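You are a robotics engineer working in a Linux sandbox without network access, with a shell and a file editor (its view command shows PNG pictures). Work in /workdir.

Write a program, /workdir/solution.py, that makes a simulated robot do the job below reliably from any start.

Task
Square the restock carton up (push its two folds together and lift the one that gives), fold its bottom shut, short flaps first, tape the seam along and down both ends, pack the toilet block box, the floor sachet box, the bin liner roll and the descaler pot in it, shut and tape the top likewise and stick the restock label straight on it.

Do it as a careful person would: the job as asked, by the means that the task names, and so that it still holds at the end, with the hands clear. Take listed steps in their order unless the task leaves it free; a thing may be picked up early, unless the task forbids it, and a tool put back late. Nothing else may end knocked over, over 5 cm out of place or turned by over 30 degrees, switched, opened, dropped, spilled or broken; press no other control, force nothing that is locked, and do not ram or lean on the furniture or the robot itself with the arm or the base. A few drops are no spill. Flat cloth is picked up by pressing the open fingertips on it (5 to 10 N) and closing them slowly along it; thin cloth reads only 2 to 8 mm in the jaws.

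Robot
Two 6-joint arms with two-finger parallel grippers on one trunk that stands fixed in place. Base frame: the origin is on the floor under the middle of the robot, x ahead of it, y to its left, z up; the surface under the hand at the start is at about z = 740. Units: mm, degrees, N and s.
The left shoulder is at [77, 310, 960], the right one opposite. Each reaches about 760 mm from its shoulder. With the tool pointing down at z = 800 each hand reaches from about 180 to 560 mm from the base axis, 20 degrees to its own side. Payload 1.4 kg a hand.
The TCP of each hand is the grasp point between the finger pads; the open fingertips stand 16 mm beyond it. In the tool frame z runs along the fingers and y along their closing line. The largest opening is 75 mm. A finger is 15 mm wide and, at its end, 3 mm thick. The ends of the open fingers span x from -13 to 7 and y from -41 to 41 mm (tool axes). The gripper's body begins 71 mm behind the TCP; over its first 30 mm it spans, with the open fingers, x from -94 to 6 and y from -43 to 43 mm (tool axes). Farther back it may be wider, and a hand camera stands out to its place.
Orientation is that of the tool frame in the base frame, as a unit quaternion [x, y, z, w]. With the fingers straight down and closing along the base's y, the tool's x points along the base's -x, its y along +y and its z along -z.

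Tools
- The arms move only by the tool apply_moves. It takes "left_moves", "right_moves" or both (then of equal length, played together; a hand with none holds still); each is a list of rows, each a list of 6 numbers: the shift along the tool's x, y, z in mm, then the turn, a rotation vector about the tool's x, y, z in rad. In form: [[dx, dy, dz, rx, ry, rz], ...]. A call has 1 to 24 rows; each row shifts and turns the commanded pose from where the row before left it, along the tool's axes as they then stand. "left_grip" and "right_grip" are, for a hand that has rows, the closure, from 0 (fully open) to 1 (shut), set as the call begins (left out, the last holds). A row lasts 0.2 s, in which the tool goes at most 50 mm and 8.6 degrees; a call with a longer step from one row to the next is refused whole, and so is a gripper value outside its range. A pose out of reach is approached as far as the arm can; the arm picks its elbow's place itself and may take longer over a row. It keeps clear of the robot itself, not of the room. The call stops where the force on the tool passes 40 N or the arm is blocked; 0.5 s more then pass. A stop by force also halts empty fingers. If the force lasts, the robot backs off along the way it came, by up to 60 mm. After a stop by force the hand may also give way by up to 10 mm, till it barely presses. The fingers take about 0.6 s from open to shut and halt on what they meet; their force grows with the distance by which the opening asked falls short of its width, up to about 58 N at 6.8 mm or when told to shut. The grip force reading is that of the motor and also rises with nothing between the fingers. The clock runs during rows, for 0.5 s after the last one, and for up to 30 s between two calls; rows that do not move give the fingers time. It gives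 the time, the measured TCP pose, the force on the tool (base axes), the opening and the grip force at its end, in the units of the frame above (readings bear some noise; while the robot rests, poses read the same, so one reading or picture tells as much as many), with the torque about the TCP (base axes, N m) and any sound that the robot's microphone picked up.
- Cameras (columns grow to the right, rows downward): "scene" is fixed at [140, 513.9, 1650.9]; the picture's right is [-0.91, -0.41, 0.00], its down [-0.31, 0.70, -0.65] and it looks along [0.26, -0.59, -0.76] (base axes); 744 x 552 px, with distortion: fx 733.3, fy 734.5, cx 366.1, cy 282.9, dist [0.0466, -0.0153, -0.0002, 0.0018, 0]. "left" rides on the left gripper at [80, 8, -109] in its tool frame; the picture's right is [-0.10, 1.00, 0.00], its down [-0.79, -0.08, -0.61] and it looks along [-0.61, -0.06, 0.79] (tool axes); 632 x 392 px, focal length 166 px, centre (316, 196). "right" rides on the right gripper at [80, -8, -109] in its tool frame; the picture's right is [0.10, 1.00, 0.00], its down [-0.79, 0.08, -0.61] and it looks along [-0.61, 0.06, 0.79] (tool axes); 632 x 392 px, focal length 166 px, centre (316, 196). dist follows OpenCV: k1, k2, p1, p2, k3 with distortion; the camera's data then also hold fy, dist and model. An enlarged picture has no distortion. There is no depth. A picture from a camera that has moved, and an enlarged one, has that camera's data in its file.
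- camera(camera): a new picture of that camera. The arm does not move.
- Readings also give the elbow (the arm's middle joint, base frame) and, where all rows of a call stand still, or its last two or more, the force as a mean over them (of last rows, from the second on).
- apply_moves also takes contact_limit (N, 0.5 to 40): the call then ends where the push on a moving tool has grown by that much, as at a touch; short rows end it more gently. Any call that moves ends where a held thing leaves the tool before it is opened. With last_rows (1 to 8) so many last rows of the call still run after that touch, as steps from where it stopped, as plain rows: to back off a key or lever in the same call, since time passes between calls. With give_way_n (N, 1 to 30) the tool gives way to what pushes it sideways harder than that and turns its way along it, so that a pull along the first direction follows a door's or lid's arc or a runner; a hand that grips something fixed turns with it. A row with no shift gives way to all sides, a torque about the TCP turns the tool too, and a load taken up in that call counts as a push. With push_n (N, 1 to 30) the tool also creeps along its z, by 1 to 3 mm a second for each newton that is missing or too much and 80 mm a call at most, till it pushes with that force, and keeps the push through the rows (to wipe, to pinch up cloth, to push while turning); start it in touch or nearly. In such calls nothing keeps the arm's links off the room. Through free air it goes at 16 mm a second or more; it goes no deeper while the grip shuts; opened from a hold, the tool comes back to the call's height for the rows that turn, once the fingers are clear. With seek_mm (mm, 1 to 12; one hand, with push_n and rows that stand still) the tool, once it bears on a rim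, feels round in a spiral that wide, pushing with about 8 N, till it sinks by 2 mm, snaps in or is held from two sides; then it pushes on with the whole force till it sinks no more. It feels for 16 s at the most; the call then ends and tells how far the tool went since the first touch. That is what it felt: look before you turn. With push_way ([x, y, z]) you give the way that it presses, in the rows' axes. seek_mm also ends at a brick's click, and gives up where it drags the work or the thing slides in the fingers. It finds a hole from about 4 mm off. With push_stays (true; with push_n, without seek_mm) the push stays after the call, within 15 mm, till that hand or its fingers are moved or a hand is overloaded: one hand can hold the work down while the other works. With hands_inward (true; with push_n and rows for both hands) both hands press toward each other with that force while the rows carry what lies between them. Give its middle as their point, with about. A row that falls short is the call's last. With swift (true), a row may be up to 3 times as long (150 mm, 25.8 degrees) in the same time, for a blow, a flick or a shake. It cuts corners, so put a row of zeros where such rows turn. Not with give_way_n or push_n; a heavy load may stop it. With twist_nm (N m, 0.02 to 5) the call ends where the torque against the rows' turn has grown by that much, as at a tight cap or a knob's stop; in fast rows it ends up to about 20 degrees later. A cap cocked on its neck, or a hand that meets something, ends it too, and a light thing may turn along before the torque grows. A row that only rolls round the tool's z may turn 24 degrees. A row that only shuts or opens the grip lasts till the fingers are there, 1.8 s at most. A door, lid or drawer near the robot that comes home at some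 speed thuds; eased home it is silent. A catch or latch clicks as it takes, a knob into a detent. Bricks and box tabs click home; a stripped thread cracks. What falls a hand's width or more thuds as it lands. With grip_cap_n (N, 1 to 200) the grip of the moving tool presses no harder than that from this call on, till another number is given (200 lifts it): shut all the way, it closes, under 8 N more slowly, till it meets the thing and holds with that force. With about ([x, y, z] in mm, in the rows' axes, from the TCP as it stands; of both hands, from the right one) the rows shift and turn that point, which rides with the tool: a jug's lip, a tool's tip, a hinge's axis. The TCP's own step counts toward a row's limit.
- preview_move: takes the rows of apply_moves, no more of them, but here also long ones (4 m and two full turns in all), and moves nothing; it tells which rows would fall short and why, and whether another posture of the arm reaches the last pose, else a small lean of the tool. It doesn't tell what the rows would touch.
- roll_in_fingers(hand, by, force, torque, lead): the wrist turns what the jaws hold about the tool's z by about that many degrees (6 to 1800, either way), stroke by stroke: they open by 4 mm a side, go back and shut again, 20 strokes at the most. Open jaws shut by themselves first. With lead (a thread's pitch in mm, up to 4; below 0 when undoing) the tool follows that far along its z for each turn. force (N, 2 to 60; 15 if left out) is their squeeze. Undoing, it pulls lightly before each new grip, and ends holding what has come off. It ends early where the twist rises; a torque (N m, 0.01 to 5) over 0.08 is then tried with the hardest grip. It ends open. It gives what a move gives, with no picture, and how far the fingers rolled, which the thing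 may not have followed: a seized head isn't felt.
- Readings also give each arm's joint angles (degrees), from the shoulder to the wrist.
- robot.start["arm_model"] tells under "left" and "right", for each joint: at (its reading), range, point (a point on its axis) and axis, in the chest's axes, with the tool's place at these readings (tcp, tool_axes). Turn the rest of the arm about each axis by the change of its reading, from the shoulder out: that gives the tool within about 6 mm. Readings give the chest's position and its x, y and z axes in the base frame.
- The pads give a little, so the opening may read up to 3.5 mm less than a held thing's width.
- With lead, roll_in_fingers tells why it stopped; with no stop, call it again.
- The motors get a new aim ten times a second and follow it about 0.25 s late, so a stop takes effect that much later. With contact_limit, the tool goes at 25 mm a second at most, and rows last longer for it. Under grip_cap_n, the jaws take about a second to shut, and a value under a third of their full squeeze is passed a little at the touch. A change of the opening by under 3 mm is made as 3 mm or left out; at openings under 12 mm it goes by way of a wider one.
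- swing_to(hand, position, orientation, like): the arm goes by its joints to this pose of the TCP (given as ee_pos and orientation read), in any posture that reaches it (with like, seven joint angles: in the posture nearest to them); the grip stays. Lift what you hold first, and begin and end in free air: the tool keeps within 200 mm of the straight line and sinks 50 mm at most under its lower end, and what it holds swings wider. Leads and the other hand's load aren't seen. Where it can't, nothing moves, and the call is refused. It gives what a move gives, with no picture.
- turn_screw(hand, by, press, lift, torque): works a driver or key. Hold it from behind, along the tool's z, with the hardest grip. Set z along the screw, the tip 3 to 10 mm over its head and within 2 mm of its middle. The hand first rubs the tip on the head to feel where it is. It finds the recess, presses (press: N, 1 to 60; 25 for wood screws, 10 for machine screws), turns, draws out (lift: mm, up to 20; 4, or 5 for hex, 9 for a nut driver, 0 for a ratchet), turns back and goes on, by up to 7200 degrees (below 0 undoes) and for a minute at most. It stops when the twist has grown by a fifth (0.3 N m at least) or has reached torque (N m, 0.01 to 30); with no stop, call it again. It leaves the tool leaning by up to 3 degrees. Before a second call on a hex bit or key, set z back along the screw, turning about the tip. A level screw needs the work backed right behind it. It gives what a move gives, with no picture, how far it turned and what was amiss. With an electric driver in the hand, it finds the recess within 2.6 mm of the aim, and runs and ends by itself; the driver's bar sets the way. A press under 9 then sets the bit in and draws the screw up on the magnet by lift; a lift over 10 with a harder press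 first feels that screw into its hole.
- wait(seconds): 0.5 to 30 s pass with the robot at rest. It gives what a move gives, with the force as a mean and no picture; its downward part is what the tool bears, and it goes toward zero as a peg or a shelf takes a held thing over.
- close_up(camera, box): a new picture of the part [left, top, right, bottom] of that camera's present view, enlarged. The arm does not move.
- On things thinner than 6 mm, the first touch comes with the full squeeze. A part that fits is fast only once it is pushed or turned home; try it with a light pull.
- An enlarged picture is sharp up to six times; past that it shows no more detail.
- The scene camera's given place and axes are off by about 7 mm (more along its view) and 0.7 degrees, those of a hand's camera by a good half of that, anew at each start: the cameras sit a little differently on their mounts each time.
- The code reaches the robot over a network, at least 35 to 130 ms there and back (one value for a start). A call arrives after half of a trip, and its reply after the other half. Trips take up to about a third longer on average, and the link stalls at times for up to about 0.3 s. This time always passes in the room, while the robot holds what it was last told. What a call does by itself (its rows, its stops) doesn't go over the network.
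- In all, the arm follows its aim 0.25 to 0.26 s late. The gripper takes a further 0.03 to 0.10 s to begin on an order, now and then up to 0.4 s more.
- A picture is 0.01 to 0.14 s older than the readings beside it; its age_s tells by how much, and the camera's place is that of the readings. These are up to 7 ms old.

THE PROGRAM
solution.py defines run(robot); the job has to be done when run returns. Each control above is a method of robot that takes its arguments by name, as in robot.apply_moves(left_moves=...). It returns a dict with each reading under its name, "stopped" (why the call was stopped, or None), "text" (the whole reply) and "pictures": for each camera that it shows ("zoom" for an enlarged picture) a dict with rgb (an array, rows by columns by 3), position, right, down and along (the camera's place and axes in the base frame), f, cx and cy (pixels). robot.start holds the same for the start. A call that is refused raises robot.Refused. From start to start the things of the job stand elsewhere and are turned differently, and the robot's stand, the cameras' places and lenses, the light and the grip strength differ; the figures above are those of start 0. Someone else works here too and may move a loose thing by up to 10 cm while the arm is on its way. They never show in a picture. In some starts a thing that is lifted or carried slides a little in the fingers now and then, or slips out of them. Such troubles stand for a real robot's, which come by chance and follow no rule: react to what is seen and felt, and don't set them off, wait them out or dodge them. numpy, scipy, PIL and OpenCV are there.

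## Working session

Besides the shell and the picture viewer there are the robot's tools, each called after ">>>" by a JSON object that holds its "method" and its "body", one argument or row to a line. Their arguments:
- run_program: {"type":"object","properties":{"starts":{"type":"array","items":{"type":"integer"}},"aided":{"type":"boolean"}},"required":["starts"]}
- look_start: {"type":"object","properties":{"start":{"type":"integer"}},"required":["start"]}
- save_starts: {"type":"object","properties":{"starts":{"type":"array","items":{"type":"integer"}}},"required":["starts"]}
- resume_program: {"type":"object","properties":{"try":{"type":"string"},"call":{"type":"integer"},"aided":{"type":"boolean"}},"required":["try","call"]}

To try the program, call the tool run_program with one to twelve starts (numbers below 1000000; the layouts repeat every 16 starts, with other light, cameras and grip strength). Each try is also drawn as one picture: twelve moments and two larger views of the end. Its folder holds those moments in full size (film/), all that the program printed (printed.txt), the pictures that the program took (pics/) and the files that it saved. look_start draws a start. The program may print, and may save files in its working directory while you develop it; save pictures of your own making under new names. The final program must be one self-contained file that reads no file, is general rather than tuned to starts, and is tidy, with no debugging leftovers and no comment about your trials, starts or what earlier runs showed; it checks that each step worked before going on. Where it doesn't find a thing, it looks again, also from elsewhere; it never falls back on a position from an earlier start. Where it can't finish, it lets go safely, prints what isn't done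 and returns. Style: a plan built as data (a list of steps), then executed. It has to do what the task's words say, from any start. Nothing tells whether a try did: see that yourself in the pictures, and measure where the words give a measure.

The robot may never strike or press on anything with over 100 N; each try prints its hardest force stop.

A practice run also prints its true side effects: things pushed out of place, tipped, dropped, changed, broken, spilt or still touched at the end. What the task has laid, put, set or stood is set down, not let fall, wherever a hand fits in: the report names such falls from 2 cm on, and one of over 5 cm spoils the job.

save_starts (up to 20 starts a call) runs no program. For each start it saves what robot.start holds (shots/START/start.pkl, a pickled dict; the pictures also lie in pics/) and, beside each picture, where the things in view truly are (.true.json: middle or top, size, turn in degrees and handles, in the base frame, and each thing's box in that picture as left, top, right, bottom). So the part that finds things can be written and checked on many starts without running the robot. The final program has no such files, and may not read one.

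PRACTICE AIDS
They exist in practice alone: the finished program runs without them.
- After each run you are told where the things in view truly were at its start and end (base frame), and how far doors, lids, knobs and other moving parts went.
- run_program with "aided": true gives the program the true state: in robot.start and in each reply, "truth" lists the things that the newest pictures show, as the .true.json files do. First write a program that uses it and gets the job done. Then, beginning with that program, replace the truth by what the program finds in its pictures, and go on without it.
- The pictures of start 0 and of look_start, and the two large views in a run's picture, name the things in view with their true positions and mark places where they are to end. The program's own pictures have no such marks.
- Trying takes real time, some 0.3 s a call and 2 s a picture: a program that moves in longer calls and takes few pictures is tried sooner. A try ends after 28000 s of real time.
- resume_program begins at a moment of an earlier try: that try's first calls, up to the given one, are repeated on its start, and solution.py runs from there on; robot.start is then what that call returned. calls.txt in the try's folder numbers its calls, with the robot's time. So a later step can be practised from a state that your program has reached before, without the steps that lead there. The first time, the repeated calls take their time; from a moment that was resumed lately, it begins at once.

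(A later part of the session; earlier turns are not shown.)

```bash
cd /workdir && cat carton.py && cat job.py
```

```text
from core import *
from typing import NamedTuple
# ---------------------------------------------------------------- the carton
LONG, WIDE, FLAP, BOARD, TOP = 240.0, 170.0, 85.0, 4.0, 53.0
INSIDE = -44.0
RIM = (46.5, 46.5, 51.0, 51.0)      # creases of the flaps, from the middle of the walls


def carton(T, upper=(0, 0, 0, 0), lower=(0, 0, 0, 0)):
    """The squared carton as blocks. T lies in its middle, x along the seam, z toward the `upper` flaps,
    whose angles (0 straight, 90 shut) are given in the order +x, -x, +y, -y."""
    blocks = []
    for k, out in enumerate(level(np.array([0, 180, 90, -90]))):
        middle, length = (out * LONG / 2, WIDE) if k < 2 else (out * WIDE / 2, LONG)
        blocks.append(block(T @ pose(middle, axes(UP, out)), (BOARD, length + BOARD, 2 * RIM[k])))
        for way, angle in ((UP, upper[k]), (-UP, lower[k])):
            along = cos(angle) * way - sin(angle) * out
            frame = pose(middle + way * RIM[k], axes(along, cos(angle) * out + sin(angle) * way))
            blocks.append(block(T @ frame, (BOARD, length - 6, FLAP), UP * FLAP / 2))
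    return blocks
FLOOR = block(pose([500, 0, TABLE - 500]), (3000, 3000, 1000))
def easel(x,y=-270,yaw=0):
    return block(pose([x,y,TABLE],spin(UP,yaw)@spin([0,1,0],25)),(100,430,300),[50,0,150])
GUN = np.array([(0, 0, c, 12) for c in (-17, 0, 17)] + [(-12, 22, c, 7) for c in (-20, 20)]
               + [(a, b, c, 14) for a, b in ((-25, 8), (-50, 14)) for c in (-15, 15)]
               + [(-105 + 25 * cos(t), 59 + 25 * sin(t), 0, 33) for t in range(0, 360, 60)]
               + [(a, 33.5, 0, 18) for a in (-175, -200, -225, -255, -280)], float)
HANDLE = np.array([-235, 33.5, 0])
def grasp(a, tau, flip):
    return pose([a, HANDLE[1], 0], axes([sin(tau), 0, -cos(tau)], [-flip, 0, 0]))
def gun_pose(box, x, z, gam, cant=0):
    x, z, gam = np.asarray(x, float), np.asarray(z) + TOP, np.asarray(gam, float)
    R = spin(UP, cant) @ spin([0, 1, 0], gam) @ np.array([[1, 0, 0], [0, 0, 1.], [0, -1, 0]])
    return box @ pose(np.stack([x, 0 * gam, z], -1), R)


class Good(NamedTuple):
    size: tuple
    slot: tuple         # its place in the carton
    turns: tuple        # the ways in which it may lie there


GOODS = {'toilet block box': Good((100, 52, 40), (50, -36), (0, 180)),
         'floor sachet box': Good((85, 48, 36), (-58, -38), (-14, 0, 14, 166, 180, 194)),
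         'bin liner roll': Good((120, 44, 36), (42, 26), (0, 180)),
         'descaler pot': Good((52, 52, 41), (-62, 27), tuple(range(0, 360, 20)))}
from carton import *



class Job(Rig):
    def room(self, but=None):
        return [FLOOR, *self.things.values(), *[block(T, GOODS[name].size) for name, T in self.goods.items() if name != but]]

    def shape(self, T=None, upper=None):
        return carton(self.box if T is None else T, self.upper if upper is None else upper, self.lower)

    def best(self, arm, tracks, obstacles, hand, what, bonus=0):
        score = arm.rate(tracks, [[TRUNK, *self.room(), *more] for more in obstacles], hand)
        k = np.argmax(np.where(score > 0, score + bonus, score))
        self.note(what, arm.name, len(tracks), 'score', score[k], 'room', arm.joints(tracks[k])[1].min().round(), 'z', tracks[k, 0, :3, 2].round(2), 'x', tracks[k, 0, :3, 0].round(2))
        if score[k] <= 0:
            raise Failed(f'the {arm.name} hand cannot reach to {what}')
        return tracks[k]

    def stroke(self, arm, points, obstacles, hand, what, liking=0):
        track, score = arm.stroke(points, [[TRUNK, *self.room(), *more] for more in obstacles], hand, liking)
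        self.note(what, arm.name, 'score', score, *[f'{n} {track[k, :3, i].round(2)}' for k in (0, -1) for n, i in (('z', 2), ('x', 0))])
        if score <= 0:
            raise Failed(f'the {arm.name} hand cannot reach to {what}')
        return track

    def turn_over(self, goal, height):
        """Clamp the carton between the hands by its end walls, give it a quarter turn and set it down."""
        left, right, start = self.left, self.right, self.box
        seam = start[:3, 0]
        swing = wrap(goal[2] - heading(seam))
        part = np.r_[0, 0, 0, np.linspace(0, 1, 7), 1, 1]
        lift = max(start[2, 3], height) + 35
        heights = np.r_[start[2, 3], start[2, 3], start[2, 3] + 20, np.linspace(lift, lift - 25, 7), height - 2, height]
        spots = start[:2, 3] + part[:, None] * (goal[:2] - start[:2, 3])
        turns = spin(UP, swing * part) @ spin(seam, 90 * part)
        boxes = pose(np.c_[spots, heights], turns @ start[:3, :3])
        shapes = [self.shape(T) for T in boxes]
        inward = -boxes[:, :3, 0]
        reach = -inward * np.r_[LONG / 2 + 28, np.full(10, LONG / 2 + 5), LONG / 2 + 28][:, None]
        drives, pivots = place(boxes, [0, -30, 0]) + reach, place(boxes, [0, -58, 0]) - reach
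        twist, first, last = grid(np.arange(0, 360, 15), np.arange(-40, 51, 10), np.arange(-40, 51, 10))
        across = (turns @ (spin(seam, twist) @ UP)[:, None, :, None])[..., 0]
        lean = (first[:, None] + (last - first)[:, None] * part)[..., None]
        R = axes(cos(lean) * inward - sin(lean) * across, across)
        drive = self.best(left, pose(drives, R, TIP), shapes, left.hand(75, 30), 'turn the carton')
        pivot = self.best(right, pose(pivots, STANCES[:, None], TIP), shapes,
                          right.hand(0, 50), 'turn the carton', STANCES[:, :, 2] @ -inward[5] / 3)
        self.travel(left, drive[0], self.room() + shapes[0], 75)
        self.travel(right, pivot[0], self.room() + shapes[0], 0)
        self.move({left: drive[1], right: pivot[1]}, mm=8)
        self.move({left: drive[1], right: pivot[1]}, {left: 7 * inward[1], right: -7 * inward[1]})
        self.watch('clamped')
        self.move({left: drive[2:-2], right: pivot[2:-2]}, {left: 7 * inward[2:-2], right: -7 * inward[2:-2]}, mm=15, deg=4)
        self.watch('turned')
        self.move({left: drive[-2], right: pivot[-2]}, mm=10)
        self.move({left: drive[-2], right: pivot[-2]}, {left: NONE, right: NONE})
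        self.move({left: drive[-1], right: pivot[-1]}, mm=10)
        self.box = boxes[-1]
        self.watch('set down')

    def stand_up(self, goal, height):
        """Tip the carton, which lies open toward the robot, upright by its upper long flap."""
        arm, start = self.right, self.box
        edge = np.array([0, WIDE / 2 + 2, TABLE - height])
        here, there = pose(place(start, edge), start[:3, :3]), pose([*goal[:2], height], spin(UP, goal[2]))
        there = pose(place(there, edge), there[:3, :3] @ spin([1, 0, 0], -90))
        tip = 45
        angles = np.r_[0, 0, 15, 30, tip, tip, tip, tip, 60, 70, 80, 90]
        pivots = np.array([here] * 5 + [shifted(here, 22 * UP), shifted(there, 22 * UP)] + [there] * 5)
        boxes = pivots @ pose(NONE, spin([1, 0, 0], angles), edge)
        skew, flip = grid(np.arange(-45, 46, 15), [1, -1])
        loose = spin([-1, 0, 0], angles - angles.clip(tip, 70))
        jaws = loose @ (spin([0, 1, 0], skew) @ axes(-UP, flip[:, None] * [1, 0, 0]))[:, None]
        tracks = boxes @ pose([0, -WIDE / 2, RIM[3] + 62], jaws)
        tracks[:, 0] = tracks[:, 0] @ pose(-50 * UP)
        shapes = [carton(T, lower=self.lower) for T in boxes]
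        track = self.best(arm, tracks, [s[:-2] for s in shapes], arm.hand(50), 'stand the carton up', -np.abs(skew) / 200)
        self.travel(arm, track[0], self.room() + self.shape(), 60)
        self.go(arm, track[1], mm=12)
        self.go(arm, track[2:5], mm=10)
        self.watch('tipped')
        self.go(arm, arm.aim, width=0)
        self.watch('pinched')
        self.go(arm, track[5:8], mm=15, deg=4)
        self.watch('carried')
        self.go(arm, track[8:10], mm=10, deg=3)
        self.go(arm, arm.aim, width=50)
        self.watch('loose')
        self.go(arm, [*track[10:], shifted(track[-1], 50 * UP)], mm=10)
        self.box = boxes[-1]
        self.watch('free')

    def flap_point(self, k, angle, radius, along=0):
        """Where a fingertip lies on the outside of an upper flap, and the flap's outward normal."""
        out = level([0, 180, 90, -90][k])
        angle, radius = np.asarray(angle)[..., None], np.asarray(radius)[..., None]
        crease = out * (LONG, WIDE)[k // 2] / 2 + UP * RIM[k] + [along, 0, 0]
        normal = cos(angle) * out + sin(angle) * UP
        point = crease + radius * (cos(angle) * UP - sin(angle) * out) + 5 * normal
        return place(self.box, point), normal @ self.box[:3, :3].T

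    def fold_short(self, most):
        angles = np.r_[-15, np.linspace(0, most, 10)]
        radii = np.interp(angles, [0, 90], [70, 64])
        shapes = [self.shape(upper=(max(a, 0) + 10, max(a, 0) + 10, *self.upper[2:])) for a in angles]
        tracks, pushes = {}, {}
        for k, arm in enumerate(self.arms):
            beyond = block(self.box, (300, 300, 2000), [-arm.side * 130, 0, 0])
            points, normals = self.flap_point(k, angles, radii)
            others = [[self.left.body(T, 0)] for T in tracks[self.left]] if k else [[beyond]] * len(angles)
            tracks[arm] = self.stroke(arm, points, [s + o for s, o in zip(shapes, others)], arm.hand(0, 30), 'fold a short flap')
            pushes[arm] = -normals * np.interp(angles, [0, 15, 60, 100], [0, 3.5, 7, 5])[:, None]
        for arm in self.arms:
            self.travel(arm, tracks[arm][0], self.room() + self.shape(), 0)
        self.move({arm: track[1:] for arm, track in tracks.items()}, {arm: f[1:] for arm, f in pushes.items()}, mm=8)
        self.watch('short in')
        self.move({arm: shifted(arm.aim, 75 * UP + 10 * arm.side * self.box[:3, 0]) for arm in self.arms}, {arm: NONE for arm in self.arms}, mm=15)
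        self.upper = (68, 68, 0, 0)
        self.watch('free')

    def flap_frame(self, k, angle):
        """Frame on the crease of an upper flap, in the carton's axes: z up the flap, x out of its outer face."""
        out = level([0, 180, 90, -90][k])
        hinge = pose(out * (LONG, WIDE)[k // 2] / 2 + UP * RIM[k], axes(UP, out))
        return hinge @ pose(NONE, spin([0, -1, 0], angle))

    def pinch_track(self, k, angles, boxes, others):
        """Poses in which the left hand holds the end of a long flap at these angles; first and last stand back."""
        side = 1 if k == 2 else -1
        skew, flip = grid(np.arange(30, 91, 10), [1, -1])
        jaws = spin([side, 0, 0], skew) @ axes(-UP, flip[:, None] * [0, 1, 0])
        tracks = boxes @ self.flap_frame(k, np.array(angles)) @ pose([0, -100 * side, 64], jaws)[:, None]
        tracks[:, [0, -1]] = tracks[:, [0, -1]] @ pose(-60 * UP)
        shapes = [self.shape(T, (90, 90, *self.upper[2:])) for T in boxes]
        shapes = [shape[:3 * k + 1] + shape[3 * k + 2:] + more for shape, more in zip(shapes, others)]
        return self.best(self.left, tracks, shapes, self.left.hand(24, 20), 'bend a long flap')

    def fold_near(self, goal):
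        """Hold both short flaps down with the right hand while the left bends the near flap over them
        and draws the carton round by it."""
        left, right, box = self.left, self.right, self.box
        head, = grid(np.arange(-20, 21, 5))
        bar = pose(place(box, [56, -15, RIM[0] + 2]), leaning(heading(box[:3, 0]) + head, 39, 180), TIP)
        bar = self.best(right, shifted(bar[:, None], np.outer([50, 0], UP)), [self.shape(upper=(115, 115, 0, -60))] * 2,
                        right.hand(0, 20), 'hold the short flaps', -np.abs(head) / 20)
        boxes = np.array([box] * 6 + [between(box, goal, 0.5)] + [goal] * 3)
        track = self.pinch_track(2, [0, 0, 20, 38, 66, 38, 38, 38, 57, 57], boxes, [[right.body(bar[1], 0)]] * 4 + [[]] * 6)
        self.travel(left, track[0], self.room() + self.shape(), 50)
        self.travel(right, bar[0], self.room() + self.shape(), 0)
        self.go(left, track[1], mm=15)
        self.go(left, track[1], width=0)
        self.go(left, track[1], push=-7 * UP)
        self.go(right, bar[1], push=-3 * UP, mm=8)
        self.go(left, track[2:4], push=-6 * UP, mm=6, deg=3)
        self.go(right, shifted(bar[1] @ pose(-20 * UP), 80 * UP), push=NONE, mm=12)
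        self.go(left, track[4], push=-5 * UP, mm=6, deg=3)
        self.watch('bent')
        self.go(left, track[5], push=NONE, mm=8, deg=4)
        self.watch('slack')
        self.go(left, track[6:8], mm=10, deg=3)
        self.box = goal
        self.watch('turned')
        self.go(left, track[8], push=-5 * UP, mm=6, deg=3)
        self.upper = (88, 88, 55, 0)
        angles = np.r_[30, 45, 57, 70, 80, 90]
        points, normals = self.flap_point(2, angles, 64, -70)
        forces = -normals * np.array([0, 0, 3, 5, 6, 9])[:, None]
        shapes = [self.shape(upper=(90, 90, max(a, 55) + 8, 0)) + [left.body()] for a in angles]
        near = self.stroke(right, points, shapes, right.hand(0, 20), 'fold a long flap')
        self.travel(right, near[0], self.room() + self.shape(), 0)
        self.go(right, near[1:3], push=forces[1:3], mm=8)
        self.go(left, left.aim, push=NONE, width=30)
        self.go(left, track[9], mm=12)
        self.go(right, near[3:], push=forces[3:], mm=8)
        self.upper = (90, 90, 90, 0)
        self.watch('near shut')

    def fold_far(self):
        left, right = self.left, self.right
        track = self.pinch_track(3, [0, 0, 25, 50, 70, 50, 36, 36], np.array([self.box] * 8), [[right.body()]] * 8)
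        self.travel(left, track[0], self.room() + self.shape(), 50)
        self.go(left, track[1], mm=15)
        self.go(left, track[1], width=0)
        self.go(left, track[2:5], push=np.outer([-5, -5, -5], UP), mm=6, deg=3)
        self.watch('bent')
        self.go(left, track[5:7], push=NONE, mm=8, deg=4)
        self.go(left, left.aim, width=30)
        self.go(left, track[7], mm=12)
        self.upper = (90, 90, 90, 36)
        self.watch('free')

    def hold_flaps(self):
        """Shut the far flap with the open left hand, which then bears on both sides of the seam."""
        left, right, box = self.left, self.right, self.box
        angles = np.r_[10, 30, 45, 60, 75, 90]
        points, normals = self.flap_point(3, angles, 64, 85)
        tilt, flip = grid(np.arange(0, 61, 10), [0, 180])
        R = leaning(heading(box[:3, 0]) + 180, tilt, flip)
        tracks = pose(points + 22 * box[:3, 1] - 2 * normals, R[:, None], TIP)
        shapes = [self.shape(upper=(90, 90, 90, 90)) + [right.body()] for a in angles]
        track = self.best(left, tracks, shapes, left.hand(44, 25), 'hold the flaps')
        forces = -normals * np.array([0, 0, 2.5, 5, 6.5, 10])[:, None]
        self.travel(left, track[0], self.room() + self.shape(), 44)
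        self.go(left, track[1:], push=forces[1:], mm=8)
        self.watch('far shut')
        self.move({left: left.aim, right: right.aim}, {left: -15 * UP, right: NONE})
        self.go(right, shifted(right.aim, 40 * UP), mm=12)
        self.upper = (90, 90, 90, 90)
        self.watch('held')

    def take_gun(self, gun, a=-195, tau=12):
        right = self.right
        self.grip = grasp(a, tau, -1)
        turn = np.arange(12, 40, 3)
        tracks = gun @ pose([a, HANDLE[1], 0], spin(UP, turn), [a, HANDLE[1], 0]) @ self.grip
        tracks = np.stack([tracks @ pose(-60 * UP), tracks], 1)
        track = self.best(right, tracks, [self.shape()] * 2, right.hand(60, 30), 'take the tape gun', -turn / 14)
        body = place(gun, GUN[:, :3]), GUN[:, 3]
        self.travel(right, track[0], self.room() + self.shape() + [body], 70)
        self.go(right, track[1], mm=15)
        self.go(right, track[1], width=0)
        inside = np.linalg.inv(self.grip)
        right.held = np.c_[place(inside, GUN[:, :3]), GUN[:, 3]]
        right.weight, right.point = (4.2, place(inside, [-130, 45, 0])), place(inside, NONE)
        self.go(right, shifted(track[1], 60 * UP), mm=15)

    def roll(self, path, hold, cant=0):
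        """Lead the gun's roller along rows of (x, z, lean, push along the seam, push down), while the left
        hand keeps the carton where it is."""
        left, right, seam = self.left, self.right, self.box[:3, 0]
        x, z, lean, along, down = np.transpose(path)
        self.move({right: gun_pose(self.box, x, z, lean, cant) @ self.grip, left: [left.aim] * len(x)},
                  {right: np.outer(along, seam) - np.outer(down, UP), left: -np.outer(0.65 * along, seam) - hold * UP}, mm=7, deg=3)
        self.roller(path[-1])

    def tape(self):
        left, right, box = self.left, self.right, self.box
        self.travel(right, gun_pose(box, -160, -60, 80) @ self.grip, self.room() + self.shape())
        self.roll([(-134, -60, 80, 0, 0), (-133, -60, 80, 5, 0), (-133, -12, 80, 5, -0.7)], 15)
        self.roll([(-133, -4, 82, 1.5, -0.7), (-130, 6, 84, 1, -0.5), (-122, 11, 87, 0.7, 0), (-114, 11, 90, 0.5, 0.5)], 15)
        self.roll([(-114, 11, 90, 0, 7), (10, 11, 95, 0.5, 7)], 12)
        rest = [(10, 10, 95), (60, 10, 110), (112, 10, 128), (144, 0, 145), (134, -20, 155), (134, -62, 155), (140, -60, 115)]
        bodies = [right.body(gun_pose(box, *row) @ self.grip, berth=70) for row in rest]
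        x, k = grid([20, 60, 95], np.flatnonzero(STANCES[:, 2, 2] < -0.5))
        spots = pose(place(box, np.c_[x, 0 * x - 55, 0 * x + TOP + 2]), STANCES[k], TIP)
        hold = self.best(left, spots[:, None], [self.shape() + bodies], left.hand(0, 30), 'hold the carton', -x / 200)[0]
        self.go(left, left.aim, push=NONE)
        self.go(left, shifted(left.aim, 25 * UP + 10 * box[:3, 0]), mm=10)
        self.travel(left, shifted(hold, 25 * UP), self.room() + self.shape(), 0)
        self.go(left, hold, mm=8)
        self.go(left, hold, push=-8 * UP)
        self.roll([(114, 11, 128, 0.5, 7), (114, 11, 130, 0.5, 1)], 8)
        self.roll([(128, 11, 136, 0, 0.5), (143, 2, 145, 0, 0), (143, -18, 155, 0, 0)], 12, 3)
        self.roll([(136, -18, 155, 0, 0), (134, -18, 155, -4.5, 0), (134, -64, 155, -4.5, 0.5)], 15, 3)
        for lean in (130, 122, 114):
            self.roll([(max(136, 122 + 12 * cos(lean) + 28.6 * sin(lean)), -62, lean, -4.5, 0)], 15)
            if 'snap' in self.last['text']:
                break
        self.roll([(140, -60, lean, 0, 0), (160, -50, 125, 0, 0), (165, 35, 115, 0, 0)], 5)
        self.go(left, left.aim, push=NONE)
        self.go(left, shifted(left.aim, 40 * UP), mm=10)

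    def park(self, arm):
        if arm.side * arm.tip[1] < 400 or arm.tip[2] < 950:
            self.travel(arm, pose([300, 450 * arm.side, 1000], leaning(20 * arm.side, 15, 0)), self.room() + self.shape())

    def put_gun(self, gun):
        right = self.right
        down = gun @ self.grip
        self.travel(right, shifted(down, 40 * UP), self.room() + self.shape())
        self.go(right, shifted(down, UP), mm=8)
        right.held, right.weight, right.point = NOTHING, (0.0, NONE), TIP
        self.go(right, down)
        self.go(right, down, width=60)
        self.go(right, down @ pose(-70 * UP), mm=15)

    @staticmethod
    def grips(name):
        """Poses of the tool in the frame of a good in which the jaws take it by its sides, and how handy they are."""
        length, width, height = GOODS[name].size
        offsets, turns = (np.linspace(-1, 1, 5), [0, 180]) if length > width else ([0], np.arange(0, 360, 20))
        along, lean, turn = grid(np.multiply(offsets, 0.35 * (length - width)), np.arange(-48, 49, 8), turns)
        points = np.c_[along, 0 * along, 0 * along + height / 2 - 12]
        return pose(points, spin(UP, turn) @ leaning(0, lean, 0)), -np.abs(along) / 80 - np.abs(lean) / 300

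    def on_table(self, arm, name, spots, grips):
        """Tracks that come down on a good at these spots in these grips, and their scores."""
        down = (spots[:, None] @ grips).reshape(-1, 4, 4)
        tracks = np.stack([shifted(down, 60 * UP), down], 1)
        scores = arm.rate(tracks, [[TRUNK, *self.room(name), *self.shape()]] * 2, arm.hand(GOODS[name].size[1] + 22))
        return tracks.reshape(len(spots), -1, 2, 4, 4), scores.reshape(len(spots), -1)

    def in_carton(self, arm, name, grips):
        """Tracks that lower a good in these grips to its place in the carton, and their scores."""
        (_, width, height), (x, y), turns = GOODS[name]
        turn, cant, top = grid(turns, [0, 5, 10], [0, 20, 40])
        foot = [x, y, INSIDE] + np.outer(sin(cant) * width / 2, UP)
        spots = self.box @ pose(foot, spin([1, 0, 0], cant * np.sign(y)) @ spin(UP, turn), -UP * height / 2)
        down = spots[:, None] @ grips
        middle = self.box[:3, 3] - place(self.box, [x, y, 0])
        outward = np.cross(self.box[:3, 3] - [60, 300 * arm.side, self.box[2, 3]], UP)
        levels = (215, 0.5, 1), (165, 0.5, 0.6), (110, 0.3, 0.1), (55, 0.05, 0), (0, 0, 0)
        tracks = np.stack([pose(down[..., :3, 3] + rise * UP + inward * middle, spin(outward, part * top)[:, None] @ down[..., :3, :3])
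                           for rise, inward, part in levels], 2)
        obstacles = [[TRUNK, *self.room(name), *self.shape(upper=(-9,) * 4)]] * len(levels)
        scores = arm.rate(tracks.reshape(-1, len(levels), 4, 4), obstacles, arm.hand(width + 6)).reshape(len(spots), -1)
        best = (scores - cant[:, None] / 100 - top[:, None] / 400).argmax(0), np.arange(len(grips))
        return tracks[best], scores[best]

    def free_spots(self, name):
        """Poses in which a good could stand clear of all else, among the places where things have stood."""
        length, width, height = GOODS[name].size
        x, y, turn = grid(np.arange(280, 560, 45), np.arange(-140, 300, 45), np.arange(0, 180, 20) if length > width else [0])
        spots = pose(np.c_[x, y, 0 * x + TABLE + height / 2], spin(UP, turn))
        body = place(spots, np.outer([-0.5, 0, 0.5], [length - width, 0, 0]))
        clear = clearance(body, np.full(3, width / 2), self.room(name)[1:] + self.shape()) > 25
        return spots[clear & (spatial.Delaunay(self.ground).find_simplex(body[..., :2]) >= 0).all(1)]

    def packing(self, name, direct):
        """The best way to bring a good into the carton, or else to a spot from where that can be done."""
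        grips, liking = self.grips(name)
        picks = {arm: [part[0] for part in self.on_table(arm, name, self.goods[name][None], grips)] for arm in self.arms}
        drops = {arm: self.in_carton(arm, name, grips) for arm in self.arms}
        ways = [(-1, None)]
        for arm in self.arms:
            scores = np.minimum(picks[arm][1], drops[arm][1] + 0.15)
            k = np.argmax(scores + liking)
            ways.append((scores[k], (arm, grips[k], picks[arm][0][k], drops[arm][0][k], None)))
        spots = [] if direct else self.free_spots(name)
        if len(spots):
            onward = [np.minimum(self.on_table(arm, name, spots, grips[scores > 0.1])[1], scores[scores > 0.1] + 0.15).max(1)
                      for arm, (_, scores) in drops.items() if (scores > 0.1).any()]
            onward = np.max(onward, axis=0, initial=-1) + np.zeros(len(spots))
            spots, onward = spots[np.argsort(-onward)[:60]], np.sort(-onward)[:60, None] * -1
            for arm, (tracks, scores) in picks.items():
                ks = np.argsort(-scores - liking)[:20]
                puts, put_scores = self.on_table(arm, name, spots, grips[ks])
                first = np.minimum(put_scores, scores[ks])
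                i, k = np.unravel_index(np.argmax(np.minimum(first, onward) + (first + onward) / 4 + liking[ks]), first.shape)
                ways.append((min(first[i, k], onward[i, 0]) - 0.05, (arm, grips[ks[k]], tracks[ks[k]], shifted(puts[i, k], UP), spots[i])))
        return max(ways, key=lambda way: way[0])

    def carry(self, name, arm, grip, pick, drop, spot):
        """Take a good and set it down again, in the carton or on a spot."""
        length, width, height = GOODS[name].size
        self.park(self.other(arm))
        self.travel(arm, pick[0], self.room() + self.shape(), min(width + 22, 75))
        self.go(arm, pick[1], mm=12)
        self.go(arm, pick[1], width=0, grip_cap_n=25)
        self.watch('gripped', 400, self.goods[name][:3, 3])
        if abs(arm.width - width + 2) > 6:
            raise Failed(f'the {name} is not in the jaws')
        del self.goods[name]
        inside = np.linalg.inv(grip)
        corners = np.transpose(grid(np.linspace(-1, 1, 4) * (length - height) / 2, np.array([-1, 1]) * (width - height) / 2, [0]))
        arm.held, arm.weight = np.c_[place(inside, corners), np.full(8, height / 2)], (1.0, place(inside, NONE))
        self.go(arm, pick[0], mm=15)
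        self.travel(arm, drop[0], self.room() + self.shape())
        self.go(arm, [*drop[1:-1], shifted(drop[-1], 25 * UP)], mm=18)
        self.go(arm, drop[-1], mm=9)
        arm.held, arm.weight = NOTHING, (0.0, NONE)
        self.watch('lowered')
        self.go(arm, drop[-1], width=width + (7 if spot is None else 20), grip_cap_n=200)
        self.go(arm, drop[-2::-1], mm=18)
        if spot is not None:
            self.goods[name] = spot

    def pack(self):
        while self.goods:
            for direct in (True, False):
                ways = {name: self.packing(name, direct) for name in self.goods}
                name = max(ways, key=lambda name: ways[name][0])
                if ways[name][0] > 0.3:
                    break
            self.note(name, 'score', ways[name][0], ways[name][1][0].name, None if ways[name][1][-1] is None else ways[name][1][-1][:2, 3])
            if ways[name][0] <= 0:
                raise Failed(f'no hand can reach the {name}')
            self.carry(name, *ways[name][1])
            self.watch('packed')
```

```bash
cd /workdir && cat devjob.py && cat solution.py && cat dry.py ghost.py last.sh lay.py vis.py
```

```text
import sys,pickle,builtins,traceback,os
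from job import *
np.set_printoptions(precision=1,suppress=True,linewidth=200)
def log(*a):
    with open('log.txt','a') as f: builtins.print(*[round(float(v),2) if isinstance(v,(float,np.floating)) else v for v in a],file=f)
OFF0={'left':np.array([-.65,.2,.6,1.85,-2.05,-4.75]),'right':np.array([.1,.05,-.45,-4.85,.35,-1.6])}
BASE0={'left':np.array([10.3,-1,3.2]),'right':np.array([-20.5,1.9,1.])}
PIV={'left top':(120,0,46.5),'right top':(-120,0,46.5),'back top':(0,85,51),'front top':(0,-85,51),'left bottom':(120,0,-46.5),'right bottom':(-120,0,-46.5),'back bottom':(0,85,-51),'front bottom':(0,-85,-51)}
def kabsch(A,B):
    A,B=np.array(A,float),np.array(B,float); R=Rotation.align_vectors(B-B.mean(0),A-A.mean(0))[0].as_matrix(); return pose(B.mean(0),R,A.mean(0))
class Dev(Job):
    n=0; t=0; truth={}; last=None
    def __getstate__(s): return {k:v for k,v in s.__dict__.items() if k not in('robot','last')}
    def note(s,*a): log('  ',*a)
    def take(s,r):
        super().take(r); s.last=r; s.t=r.get('time_s',s.t)
        if r.get('pictures'): s.truth={}
        s.truth={**s.truth,**{t['name']:t for t in r.get('truth',[])}}
        if hasattr(s,'started'): s.n+=1
        extra=[l for l in r.get('text','').split('\n') if l and not l.startswith(('time_s','chest','left_','right_','left joints','right joints','stops so far','Camera','camera','The picture','zoom'))]
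        if extra and not r.get('pictures'): log('  >>',s.n,s.t,str(extra)[:300])
        return r
    def mark(s,tag=''):
        os.makedirs('st',exist_ok=True); pickle.dump(s,open(f'st/{s.n}.pkl','wb'))
        if tag: log('== mark',s.n,tag)
    def zoom_at(s,c,X,size):
        from vis import proj
        if c=='scene': p=s.scene; Wd,Hd=744,552
        else:
            a=getattr(s,c); k=a.side; T=a.now; R=T[:3,:3]; Wd,Hd=632,392
            p=dict(position=T[:3,3]+R@[80,8*k,-109],right=R@[-.098*k,.995,0],down=R@[-.79,-.078*k,-.608],along=R@[-.605,-.06*k,.794],f=166,cx=316,cy=196)
        u,v=proj(p,np.array(X,float)); z=(np.array(X)-p['position'])@p['along']
        if not np.isfinite(u): u,v,z=316,196,1
        w=min(p['f']*size/z,Wd); hh=w*Hd/Wd
        u=np.clip(u,w/2,Wd-w/2); v=np.clip(v,hh/2,Hd-hh/2)
        return s.take(s.robot.close_up(camera=c,box=[int(b) for b in (u-w/2,v-hh/2,u+w/2,v+hh/2)]))
    def true_box(s):
        A,B=[],[]
        for k,p in PIV.items():
            t=s.truth.get(f'restock carton {k} flap')
            if t: A.append(p); B.append(t['pivot'])
        return kabsch(A,B) if len(A)>=3 else None
    def roller(s,row): Tape(s).L(str(tuple(round(float(v),1) for v in row)))
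    def upright(s):
        T=s.true_box()
        if T is not None:
            x=T[:3,0]*np.sign(T[:3,0]@s.box[:3,0]); s.box=pose(T[:3,3],axes(UP,x))
    def watch(s,tag,size=650,at=None,cam='scene'):
        s.zoom_at(cam,s.box[:3,3]+[0,0,40] if at is None else at,size)
        log(f'{tag} #{s.n} t{s.t:.0f}',*[f'| {a.name[0]} {a.tip.round()} err {(a.tip-place(a.aim,TIP)).round()} F{a.force.round()} w{a.width:.0f}' for a in s.arms])
        T=s.true_box(); ang={n[15:].replace(' flap','').replace(' wall','W').replace(' bottom','B').replace(' top','T').replace('ront','').replace('ack','').replace('eft','').replace('ight',''):round(t['now']) for n,t in s.truth.items() if n.startswith('restock carton') and 'now' in t}
        log('     ',*(() if T is None else (T[:3,3].round(),'hd',round(heading(T[:3,0])),'z',(T[:3,2]*100).round())),' '.join(f'{k}{v}' for k,v in sorted(ang.items())),[k for k in s.truth if 'tape' in k and 'gun' not in k] or '')
        s.mark()
def load(robot,run,call):
    s=pickle.load(open(f'/workdir/runs/{run}/st/{call}.pkl','rb')); s.robot=robot; s.n=call
    Rig.take(s,robot.start); return s
def fresh(robot):
    s=Dev(robot); s.started=True
    for a in s.arms: a.offset,a.base=OFF0[a.name],BASE0[a.name]; s.rest(a)
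    s.scene={k:np.array(v) if isinstance(v,list) else v for k,v in robot.start['pictures']['scene'].items() if k!='rgb'}
    return s
def guard(f):
    def run(robot):
        try: f(robot)
        except Exception: log(traceback.format_exc()[-900:])
    return run
def true_gun(j):
    t=j.truth.get('red tape gun')
    return t and (t['centre'],t['yaw'],t['tilt'],t['handles'],t['size'])
class Tape:
    def __init__(s,j): s.j=j; s.u=j.box[:3,0]
    def P(s,x,z,g,y=0): return shifted(gun_pose(s.j.box,x,z,g),y*s.j.box[:3,1])@s.j.grip
    def L(s,tag):
        j=s.j; R=j.right; G=np.linalg.inv(j.box)@R.now@np.linalg.inv(j.grip); A=np.linalg.inv(j.box)@R.aim@np.linalg.inv(j.grip)
        log(tag,f'#{j.n} roller',G[:3,3]-[0,0,53],'err',G[:3,3]-A[:3,3],'gam',round(np.degrees(np.arctan2(-G[2,0],G[0,0]))),'tilt',(G[:3,2][[0,2]]*57.3),'F',R.force@j.box[:3,:3],'w',R.width,'L',place(np.linalg.inv(j.box),j.left.tip)); j.mark()
    def go(s,x,z,g,fu,fz,hold=15,y=0,**k):
        j=s.j; j.move({j.right:s.P(x,z,g,y),j.left:j.left.aim},{j.right:fu*s.u+fz*UP,j.left:-hold*UP-.8*fu*s.u},**{'mm':6,**k}); s.L(f'{x},{z}')
    def inspect(s,away=True):
        j=s.j; R=j.right; u=s.u
        if away:
            j.move({R:R.now,j.left:j.left.aim},{R:NONE,j.left:-15*UP}); s.L('slack')
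            j.go(R,shifted(R.now,40*UP),mm=10); s.L('lift')
            j.go(R,s.P(-260,80,90),mm=20); s.L('back')
        h,t,r=grid(np.arange(60,141,20),np.arange(50,100,10),np.arange(-90,91,30)); Rs=leaning(h,t,r)
        look=Rs@[-.605,.06,.794]; c=place(j.box,[-120,0,30])
        T=pose(c-260*look,Rs,[80,-8,-109])
        T=j.best(R,T[:,None],[j.shape()+[j.left.body()]],R.hand(),'look',-4*np.abs(look@unit(u-.5*UP)-1))[0]
        j.travel(R,T,j.room()+j.shape()); j.watch('wall',400,c,cam='right')
import sys; sys.path.insert(0,'/workdir')
from devjob import *
from lay import truth
def feeder(t): return block(pose(t['centre'],spin(UP,t['yaw'])),(120,118,75),[0,26,-38])
@guard
def run(robot):
    j=load(robot,'048_start0',205); T=truth(0)
    j.things={'gun':j.things[-1],'easel':j.things[0],'feeder':feeder(T['restock label'])}
    j.goods={n:pose(T[n]['centre'],spin(UP,T[n]['yaw'])) for n in GOODS}
    j.park(j.left); j.watch('l')
    a=j.right
    way=a.route(pose([300, 450 * a.side, 1000], leaning(20 * a.side, 15, 0)),j.room()+j.shape()+[TRUNK,j.left.body(berth=45)],a.hand())
    log(a.joints(np.array(way))[0][::3])
    j.park(j.right); log(j.last['text']); j.watch('r')
    log(a.joints(a.sent,true=False)[0]-a.read)
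"""kinematic dry run of a resumed solution.py: no physics, prints planner notes"""
import sys,os,numpy as np
sys.path.insert(0,'/workdir')
import devjob,core,builtins
devjob.log=lambda *a: builtins.print(*[round(float(v),2) if isinstance(v,(float,np.floating)) else v for v in a])
def move(s,tracks,push=None,width=None,**k):
    for a,t in tracks.items():
        t=np.reshape(t,(-1,4,4)); q,room=a.joints(t)
        if room.min()<0: print('   LOW ROOM',a.name,room.min().round(1),q[room.argmin()])
        a.aim=t[-1]; a.read=q[-1]-a.offset
        if width and a in width: a.width=width[a] if 'grip_cap_n' not in k else 47
    s.last={'text':''}
core.Rig.move=move
devjob.Dev.watch=lambda s,*a,**k: print(a[0])
devjob.Dev.mark=lambda s,*a,**k: None
devjob.Dev.true_box=lambda s: None
devjob.Dev.zoom_at=lambda s,*a,**k: None
devjob.Dev.roller=lambda s,*a: None
devjob.Dev.take=lambda s,r: setattr(s,'last',{'text':''})
class R:
    start={}
    class Refused(Exception): pass
    def __getattr__(s,n): return lambda **k:{'stopped':None,'text':''}
import solution
solution.log=devjob.log
solution.run(R())
"""kinematic ghost of the Job, for planning studies"""
import sys,numpy as np,builtins
sys.path.insert(0,'/workdir')
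from job import *
np.set_printoptions(precision=1,suppress=True,linewidth=200)
class Rb:
    start={}
class Ghost(Job):
    def __init__(s,things=()):
        s.left,s.right=s.arms=Arm('left'),Arm('right'); s.things=dict(things); s.goods={}; s.scores=[]; s.last={'text':'snap'}; s.loud=False
        for a in s.arms: a.read=a.joints(pose([300,330*a.side,1000],leaning(0,15,0)))[0]; a.width=40; s.rest(a)
        s.upper=s.lower=(0,0,0,0)
    def note(s,*a):
        if 'score' in a: s.scores.append((a[0],a[1][0],round(float(a[a.index('score')+1]),2)))
        if s.loud: print('  ',*a)
    def watch(s,*a,**k): pass
    roller=watch
    def move(s,tracks,push=None,width=None,**k):
        for a,t in tracks.items():
            t=np.reshape(t,(-1,4,4)); q,room=a.joints(t)
            if room.min()<3: s.scores.append(('LOW',a.name[0],round(float(room.min()),1)))
            a.aim=t[-1]; a.read=q[-1]-a.offset
            if width and a in width: a.width=width[a] if 'grip_cap_n' not in k else 47
#!/bin/bash
# show log of the newest run and montage its zooms
d=$(ls -d /workdir/runs/* | tail -1); echo $d; cat $d/log.txt 2>/dev/null | cut -c1-${W:-260}; tail -5 $d/printed.txt
cd /workdir; python3 - "$d" "$@" <<'P'
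import sys,glob
from vis import *
fs=sorted(glob.glob(sys.argv[1]+'/pics/*zoom.png'))
a=sys.argv[2:]
cols=int(a[0]) if a else 4; sc=float(a[1]) if len(a)>1 else .6
if len(a)>2: fs=fs[-int(a[2]):]
if fs:
    ims=[]
    for f in fs:
        i=np.array(Image.open(f).convert('RGB')); cv2.putText(i,f.split('/')[-1][:3],(5,30),0,1,(0,255,255),2); ims.append(i)
    mont(ims,cols,'v/a.png',sc)
P
import json,glob
def truth(s):
    T={}
    for f in glob.glob(f'/workdir/shots/{s}/pics/*.true.json'):
        d=json.load(open(f))
        for t in (d if isinstance(d,list) else d['things']): T[t['name']]=t
    for n in list(T):
        if n.endswith('tape gun'): T['red tape gun']=T[n]
    return T
if __name__=='__main__':
  for s in range(16):
    T=truth(s)
    print(s,*[f"{n.split()[-2][:3]+n.split()[-1][:3]}:{int(T[n]['centre'][0])},{int(T[n]['centre'][1])},{int(T[n]['yaw'])}" for n in ['restock carton','red tape gun','restock label','toilet block box','floor sachet box','bin liner roll','descaler pot'] if n in T])
import numpy as np, cv2, json, pickle
from PIL import Image
def loadpic(path):
    d=json.load(open(path.replace('.png','.json')))
    p={k:(np.array(v,float) if isinstance(v,list) else v) for k,v in d.items()}
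    p['rgb']=np.array(Image.open(path).convert('RGB'))
    return p
def proj(p,X):
    X=np.asarray(X,float)-p['position']
    z=X@p['along']; z=np.where(z>1,z,np.nan)
    x=X@p['right']/z; y=X@p['down']/z
    if p.get('dist') is not None:
        k1,k2,p1,p2,k3=p['dist'][:5]; r2=x*x+y*y
        r2=np.where(r2<1.5,r2,np.nan)
        g=1+k1*r2+k2*r2*r2+k3*r2**3
        x,y=x*g+2*p1*x*y+p2*(r2+2*x*x), y*g+p1*(r2+2*y*y)+2*p2*x*y
    return np.stack([p['f']*x+p['cx'],p.get('fy',p['f'])*y+p['cy']],-1)
def ortho(p,x0,x1,y0,y1,z,res):
    xs=np.arange(x1,x0,-res); ys=np.arange(y1,y0,-res)
    X=np.stack(np.broadcast_arrays(xs[:,None],ys[None,:],z),-1)
    uv=np.nan_to_num(proj(p,X),nan=-10).astype(np.float32)
    return cv2.remap(p['rgb'],uv[...,0],uv[...,1],cv2.INTER_LINEAR)
def mont(ims,cols,out,scale=1):
    ims=[np.array(Image.open(i).convert('RGB')) if isinstance(i,str) else i for i in ims]
    if scale!=1: ims=[cv2.resize(i,None,fx=scale,fy=scale,interpolation=cv2.INTER_AREA) for i in ims]
    h=max(i.shape[0] for i in ims); w=max(i.shape[1] for i in ims)
    rows=-(-len(ims)//cols)
    W=np.zeros((rows*h,cols*w,3),np.uint8)
    for k,i in enumerate(ims): W[k//cols*h:k//cols*h+i.shape[0],k%cols*w:k%cols*w+i.shape[1]]=i
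    Image.fromarray(W).save(out)
```

```bash
cd /workdir && cat sfm.py ba.py | head -260; ls shots/0 runs | head -80
```

```text
import sys,time
from vis import *
from kin import *
from scipy.optimize import least_squares
import scipy.sparse as sp
np.set_printoptions(precision=2,suppress=True,linewidth=200)
def rays(p,uv):
    x=(uv[:,0]-p['cx'])/p['f']; y=(uv[:,1]-p['cy'])/p.get('fy',p['f'])
    return np.stack([x,y,np.ones_like(x)],-1)
def camR(p):
    U,_,V=np.linalg.svd(np.column_stack([p['right'],p['down'],p['along']])); return U@V
def grip_mask(p):
    h,w=p['rgb'].shape[:2]
    u,v=np.meshgrid(np.arange(w),np.arange(h))
    U=(u-p['cx'])/p['f']*166+316; V=(v-p['cy'])/p['f']*166+196
    g=cv2.cvtColor(p['rgb'],cv2.COLOR_RGB2GRAY)
    m=((abs(U-316)<135)&(V>160)&(cv2.blur(g,(3,3))<70)).astype(np.uint8)
    n,l=cv2.connectedComponents(m)
    keep=np.unique(l[(V>min(270,V.max()-3))&(m>0)])
    m=np.isin(l,keep)&(m>0)|((abs(U-316)<125)&(V>285))
    return cv2.dilate(m.astype(np.uint8),np.ones((9,9),np.uint8))==0
sift=cv2.SIFT_create(contrastThreshold=.02)
def feats(p,O,A,B,na,nb,res,hand):
    X=O+res*(np.arange(na)[None,:,None]*A+np.arange(nb)[:,None,None]*B)
    uv=np.nan_to_num(proj(p,X),nan=-10).astype(np.float32)
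    g=cv2.cvtColor(p['rgb'],cv2.COLOR_RGB2GRAY)
    m=grip_mask(p).astype(np.uint8) if hand else np.ones_like(g)
    im=cv2.remap(g,uv[...,0],uv[...,1],cv2.INTER_CUBIC); m=cv2.erode(cv2.remap(m,uv[...,0],uv[...,1],cv2.INTER_NEAREST),np.ones((9,9),np.uint8))
    k,d=sift.detectAndCompute(im,m)
    if not k: return np.zeros((0,2)),np.zeros((0,3)),np.zeros((0,128),np.float32)
    pt=np.array([a.pt for a in k]); W=O+res*(pt[:,:1]*A+pt[:,1:]*B)
    d=np.sqrt(d/d.sum(1,keepdims=True))
    return proj(p,W),W,d.astype(np.float32)
def build(path):
    data,truth=pickle.load(open(path,'rb'))
    views=[]
    planes=[(np.array([850,400,770.]),np.array([0,-1,0.]),np.array([-1,0,0.]),900,500,1.2),(np.array([900,50,1080.]),np.array([0,-1,0.]),unit([-.55,0,-.83]),560,400,1.2)]
    for k,x in enumerate(data):
        if k==0: continue
        for p in (x[3],x[4]):
            if p is None: continue
            views.append(dict(k=k if x[0]!='scene' else 0,p=p,F=[feats(p,*pl,x[0]!='scene') for pl in planes]))
    par={}
    def find(a):
        while par.setdefault(a,a)!=a: par[a]=par[par[a]]; a=par[a]
        return a
    for i,a in enumerate(views):
        for j,b in enumerate(views[:i]):
            for n in range(2):
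                (ua,Wa,da),(ub,Wb,db)=a['F'][n],b['F'][n]
                if len(da)<5 or len(db)<5: continue
                S=da@db.T; S[np.linalg.norm(Wa[:,None]-Wb[None],axis=-1)>160]=0
                o=np.argsort(-S,1)[:,:2]; r=np.arange(len(S)); d=np.sqrt(np.maximum(2-2*S[r[:,None],o],0))
                ok=(d[:,0]<.72*d[:,1])&(S.argmax(0)[o[:,0]]==r)
                ia,ib=r[ok],o[ok,0]
                while len(ia)>=7:
                    H,m=cv2.findHomography(ua[ia],ub[ib],cv2.RANSAC,2.)
                    if H is None or m.sum()<7: break
                    m=m.ravel()>0
                    for x,y in zip(ia[m],ib[m]): par[find((i,n,x))]=find((j,n,y))
                    ia,ib=ia[~m],ib[~m]
    tr={}
    for a in list(par): tr.setdefault(find(a),[]).append(a)
    obs=[];X=[]
    for t in tr.values():
        if len({views[i]['k'] for i,_,_ in t})<4: continue
        for i,n,x in t:
            p=views[i]['p']; obs.append((views[i]['k'],len(X),*rays(p,views[i]['F'][n][0][x:x+1])[0,:2],p['f']))
        X.append(np.median([views[i]['F'][n][1][x] for i,n,x in t],0))
    return [(x[0],x[1],x[2],camR(x[3]),x[3]['position'],x[5] if len(x)>5 else None) for x in data],np.array(obs),np.array(X)
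if __name__=='__main__':
    for s in sys.argv[1:]:
        t=time.time(); r=build(f'runs/{s}/calib.pkl'); pickle.dump(r,open(f'runs/{s}/tracks.pkl','wb'))
        print(len(r[1]),len(r[2]),np.bincount(r[1][:,0].astype(int)),time.time()-t)
from sfm import *
def ba(camfun,p0,sig,obs,X,iters=25,verbose=False):
    """camfun(p)->(R (K,3,3), c (K,3)); prior p~N(p0,sig)"""
    k=obs[:,0].astype(int); j=obs[:,1].astype(int); p=p0.copy(); X=X.copy(); X0=X.copy(); N=len(X); P=len(p)
    for it in range(iters):
        R,c=camfun(p); K=len(R); G=np.zeros((K,6,P))
        for i in range(P):
            d=p.copy(); e=sig[i]*1e-3; d[i]+=e; R2,c2=camfun(d)
            D=R2@R.transpose(0,2,1); G[:,:3,i]=(c2-c)/e; G[:,3:,i]=np.stack([D[:,2,1]-D[:,1,2],D[:,0,2]-D[:,2,0],D[:,1,0]-D[:,0,1]],-1)/2/e
        V=X[j]-c[k]; Y=np.einsum('nji,nj->ni',R[k],V); z=np.maximum(Y[:,2],30)
        r=(Y[:,:2]/z[:,None]-obs[:,2:4])*obs[:,4:5]
        A=np.zeros((len(r),2,3)); A[:,0,0]=A[:,1,1]=1; A[:,:,2]=-Y[:,:2]/z[:,None]; A*=(obs[:,4]/z)[:,None,None]
        JX=A@R[k].transpose(0,2,1); JC=np.concatenate([-JX,np.cross(JX,V[:,None,:])],-1)
        e=np.linalg.norm(r,axis=1); s=max(.7,40*.6**it); w=1/(1+(e/s)**2)/max(s,.7)**2
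        U=np.zeros((K,6,6)); np.add.at(U,k,w[:,None,None]*JC.transpose(0,2,1)@JC)
        Vv=np.tile(np.eye(3)/150**2,(N,1,1)); np.add.at(Vv,j,w[:,None,None]*JX.transpose(0,2,1)@JX)
        W=np.zeros((N,K,6,3)); np.add.at(W,(j,k),w[:,None,None]*JC.transpose(0,2,1)@JX)
        gc=np.zeros((K,6)); np.add.at(gc,k,w[:,None]*np.einsum('nij,ni->nj',JC,r))
        gx=(X-X0)/150**2*0; np.add.at(gx,j,w[:,None]*np.einsum('nij,ni->nj',JX,r))
        Vi=np.linalg.inv(Vv); W=W.reshape(N,6*K,3); WV=W@Vi
        S=-WV.transpose(1,0,2).reshape(6*K,-1)@W.transpose(1,0,2).reshape(6*K,-1).T
        for a in range(K): S[6*a:6*a+6,6*a:6*a+6]+=U[a]
        g=gc.ravel()-np.einsum('nij,nj->i',WV,gx); G=G.reshape(6*K,P)
        H=G.T@S@G+np.diag(1/sig**2)
        dp=-np.linalg.solve(H,G.T@g+(p-p0)/sig**2); p+=dp
        X-=np.einsum('nij,nj->ni',Vi,gx+np.einsum('nij,i->nj',W,G@dp))
    print('median err',np.median(e).round(3),'inl',(e<1.5).mean().round(3))
    return p,X,S,e,np.sqrt(np.diag(np.linalg.inv(H)))
if __name__=='__main__':
  for s in sys.argv[1:]:
    D,obs,X=pickle.load(open(f'runs/{s}/tracks.pkl','rb'))
    R0=np.array([d[3] for d in D]); c0=np.array([d[4] for d in D]); K=len(D)
    def cf(p): p=p.reshape(K,6); return Rot.from_rotvec(p[:,3:]).as_matrix()@R0,c0+p[:,:3]
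    p,X,S,e,sd=ba(cf,np.zeros(6*K),np.tile([15,15,15,.08,.08,.08],K),obs,X)
    R,c=cf(p); pickle.dump((R,c,X,S,sd),open(f'runs/{s}/free.pkl','wb'))
    for i in list(range(0,K,3)):
        if D[i][1] is None: continue
        Rt=D[i][2][:3,:3]; w=Rot.from_matrix(R[i]@R0[i].T).as_rotvec(); tcp=c[i]+R[i]@R0[i].T@(D[i][2][:3,3]-c0[i])
        print(i,D[i][0][0],D[i][1].round(),'dTCP',(tcp-D[i][2][:3,3]).round(1),'rot tool',np.degrees(Rt.T@w).round(1),'world',np.degrees(w).round(1))
runs:
002_start0
003_start0
004_start0
005_start0
006_start0
006_start16
007_start0
008_start0
009_start0
010_start0
011_start0
012_start0
013_start0
014_start0
015_start0
016_start0
017_start0
018_start0
019_start0
020_start0
021_start0
022_start0
023_start0
024_start0
025_start0
026_start0
027_start0
028_start0
029_start0
030_start0
031_start0
032_start0
033_start0
034_start0
035_start0
036_start0
037_start0
038_start0
039_start0
040_start0
041_start0
042_start0
043_start0
044_start0
045_start0
046_start0
047_start0
048_start0
049_start0
050_start0

shots/0:
pics
start.pkl
```

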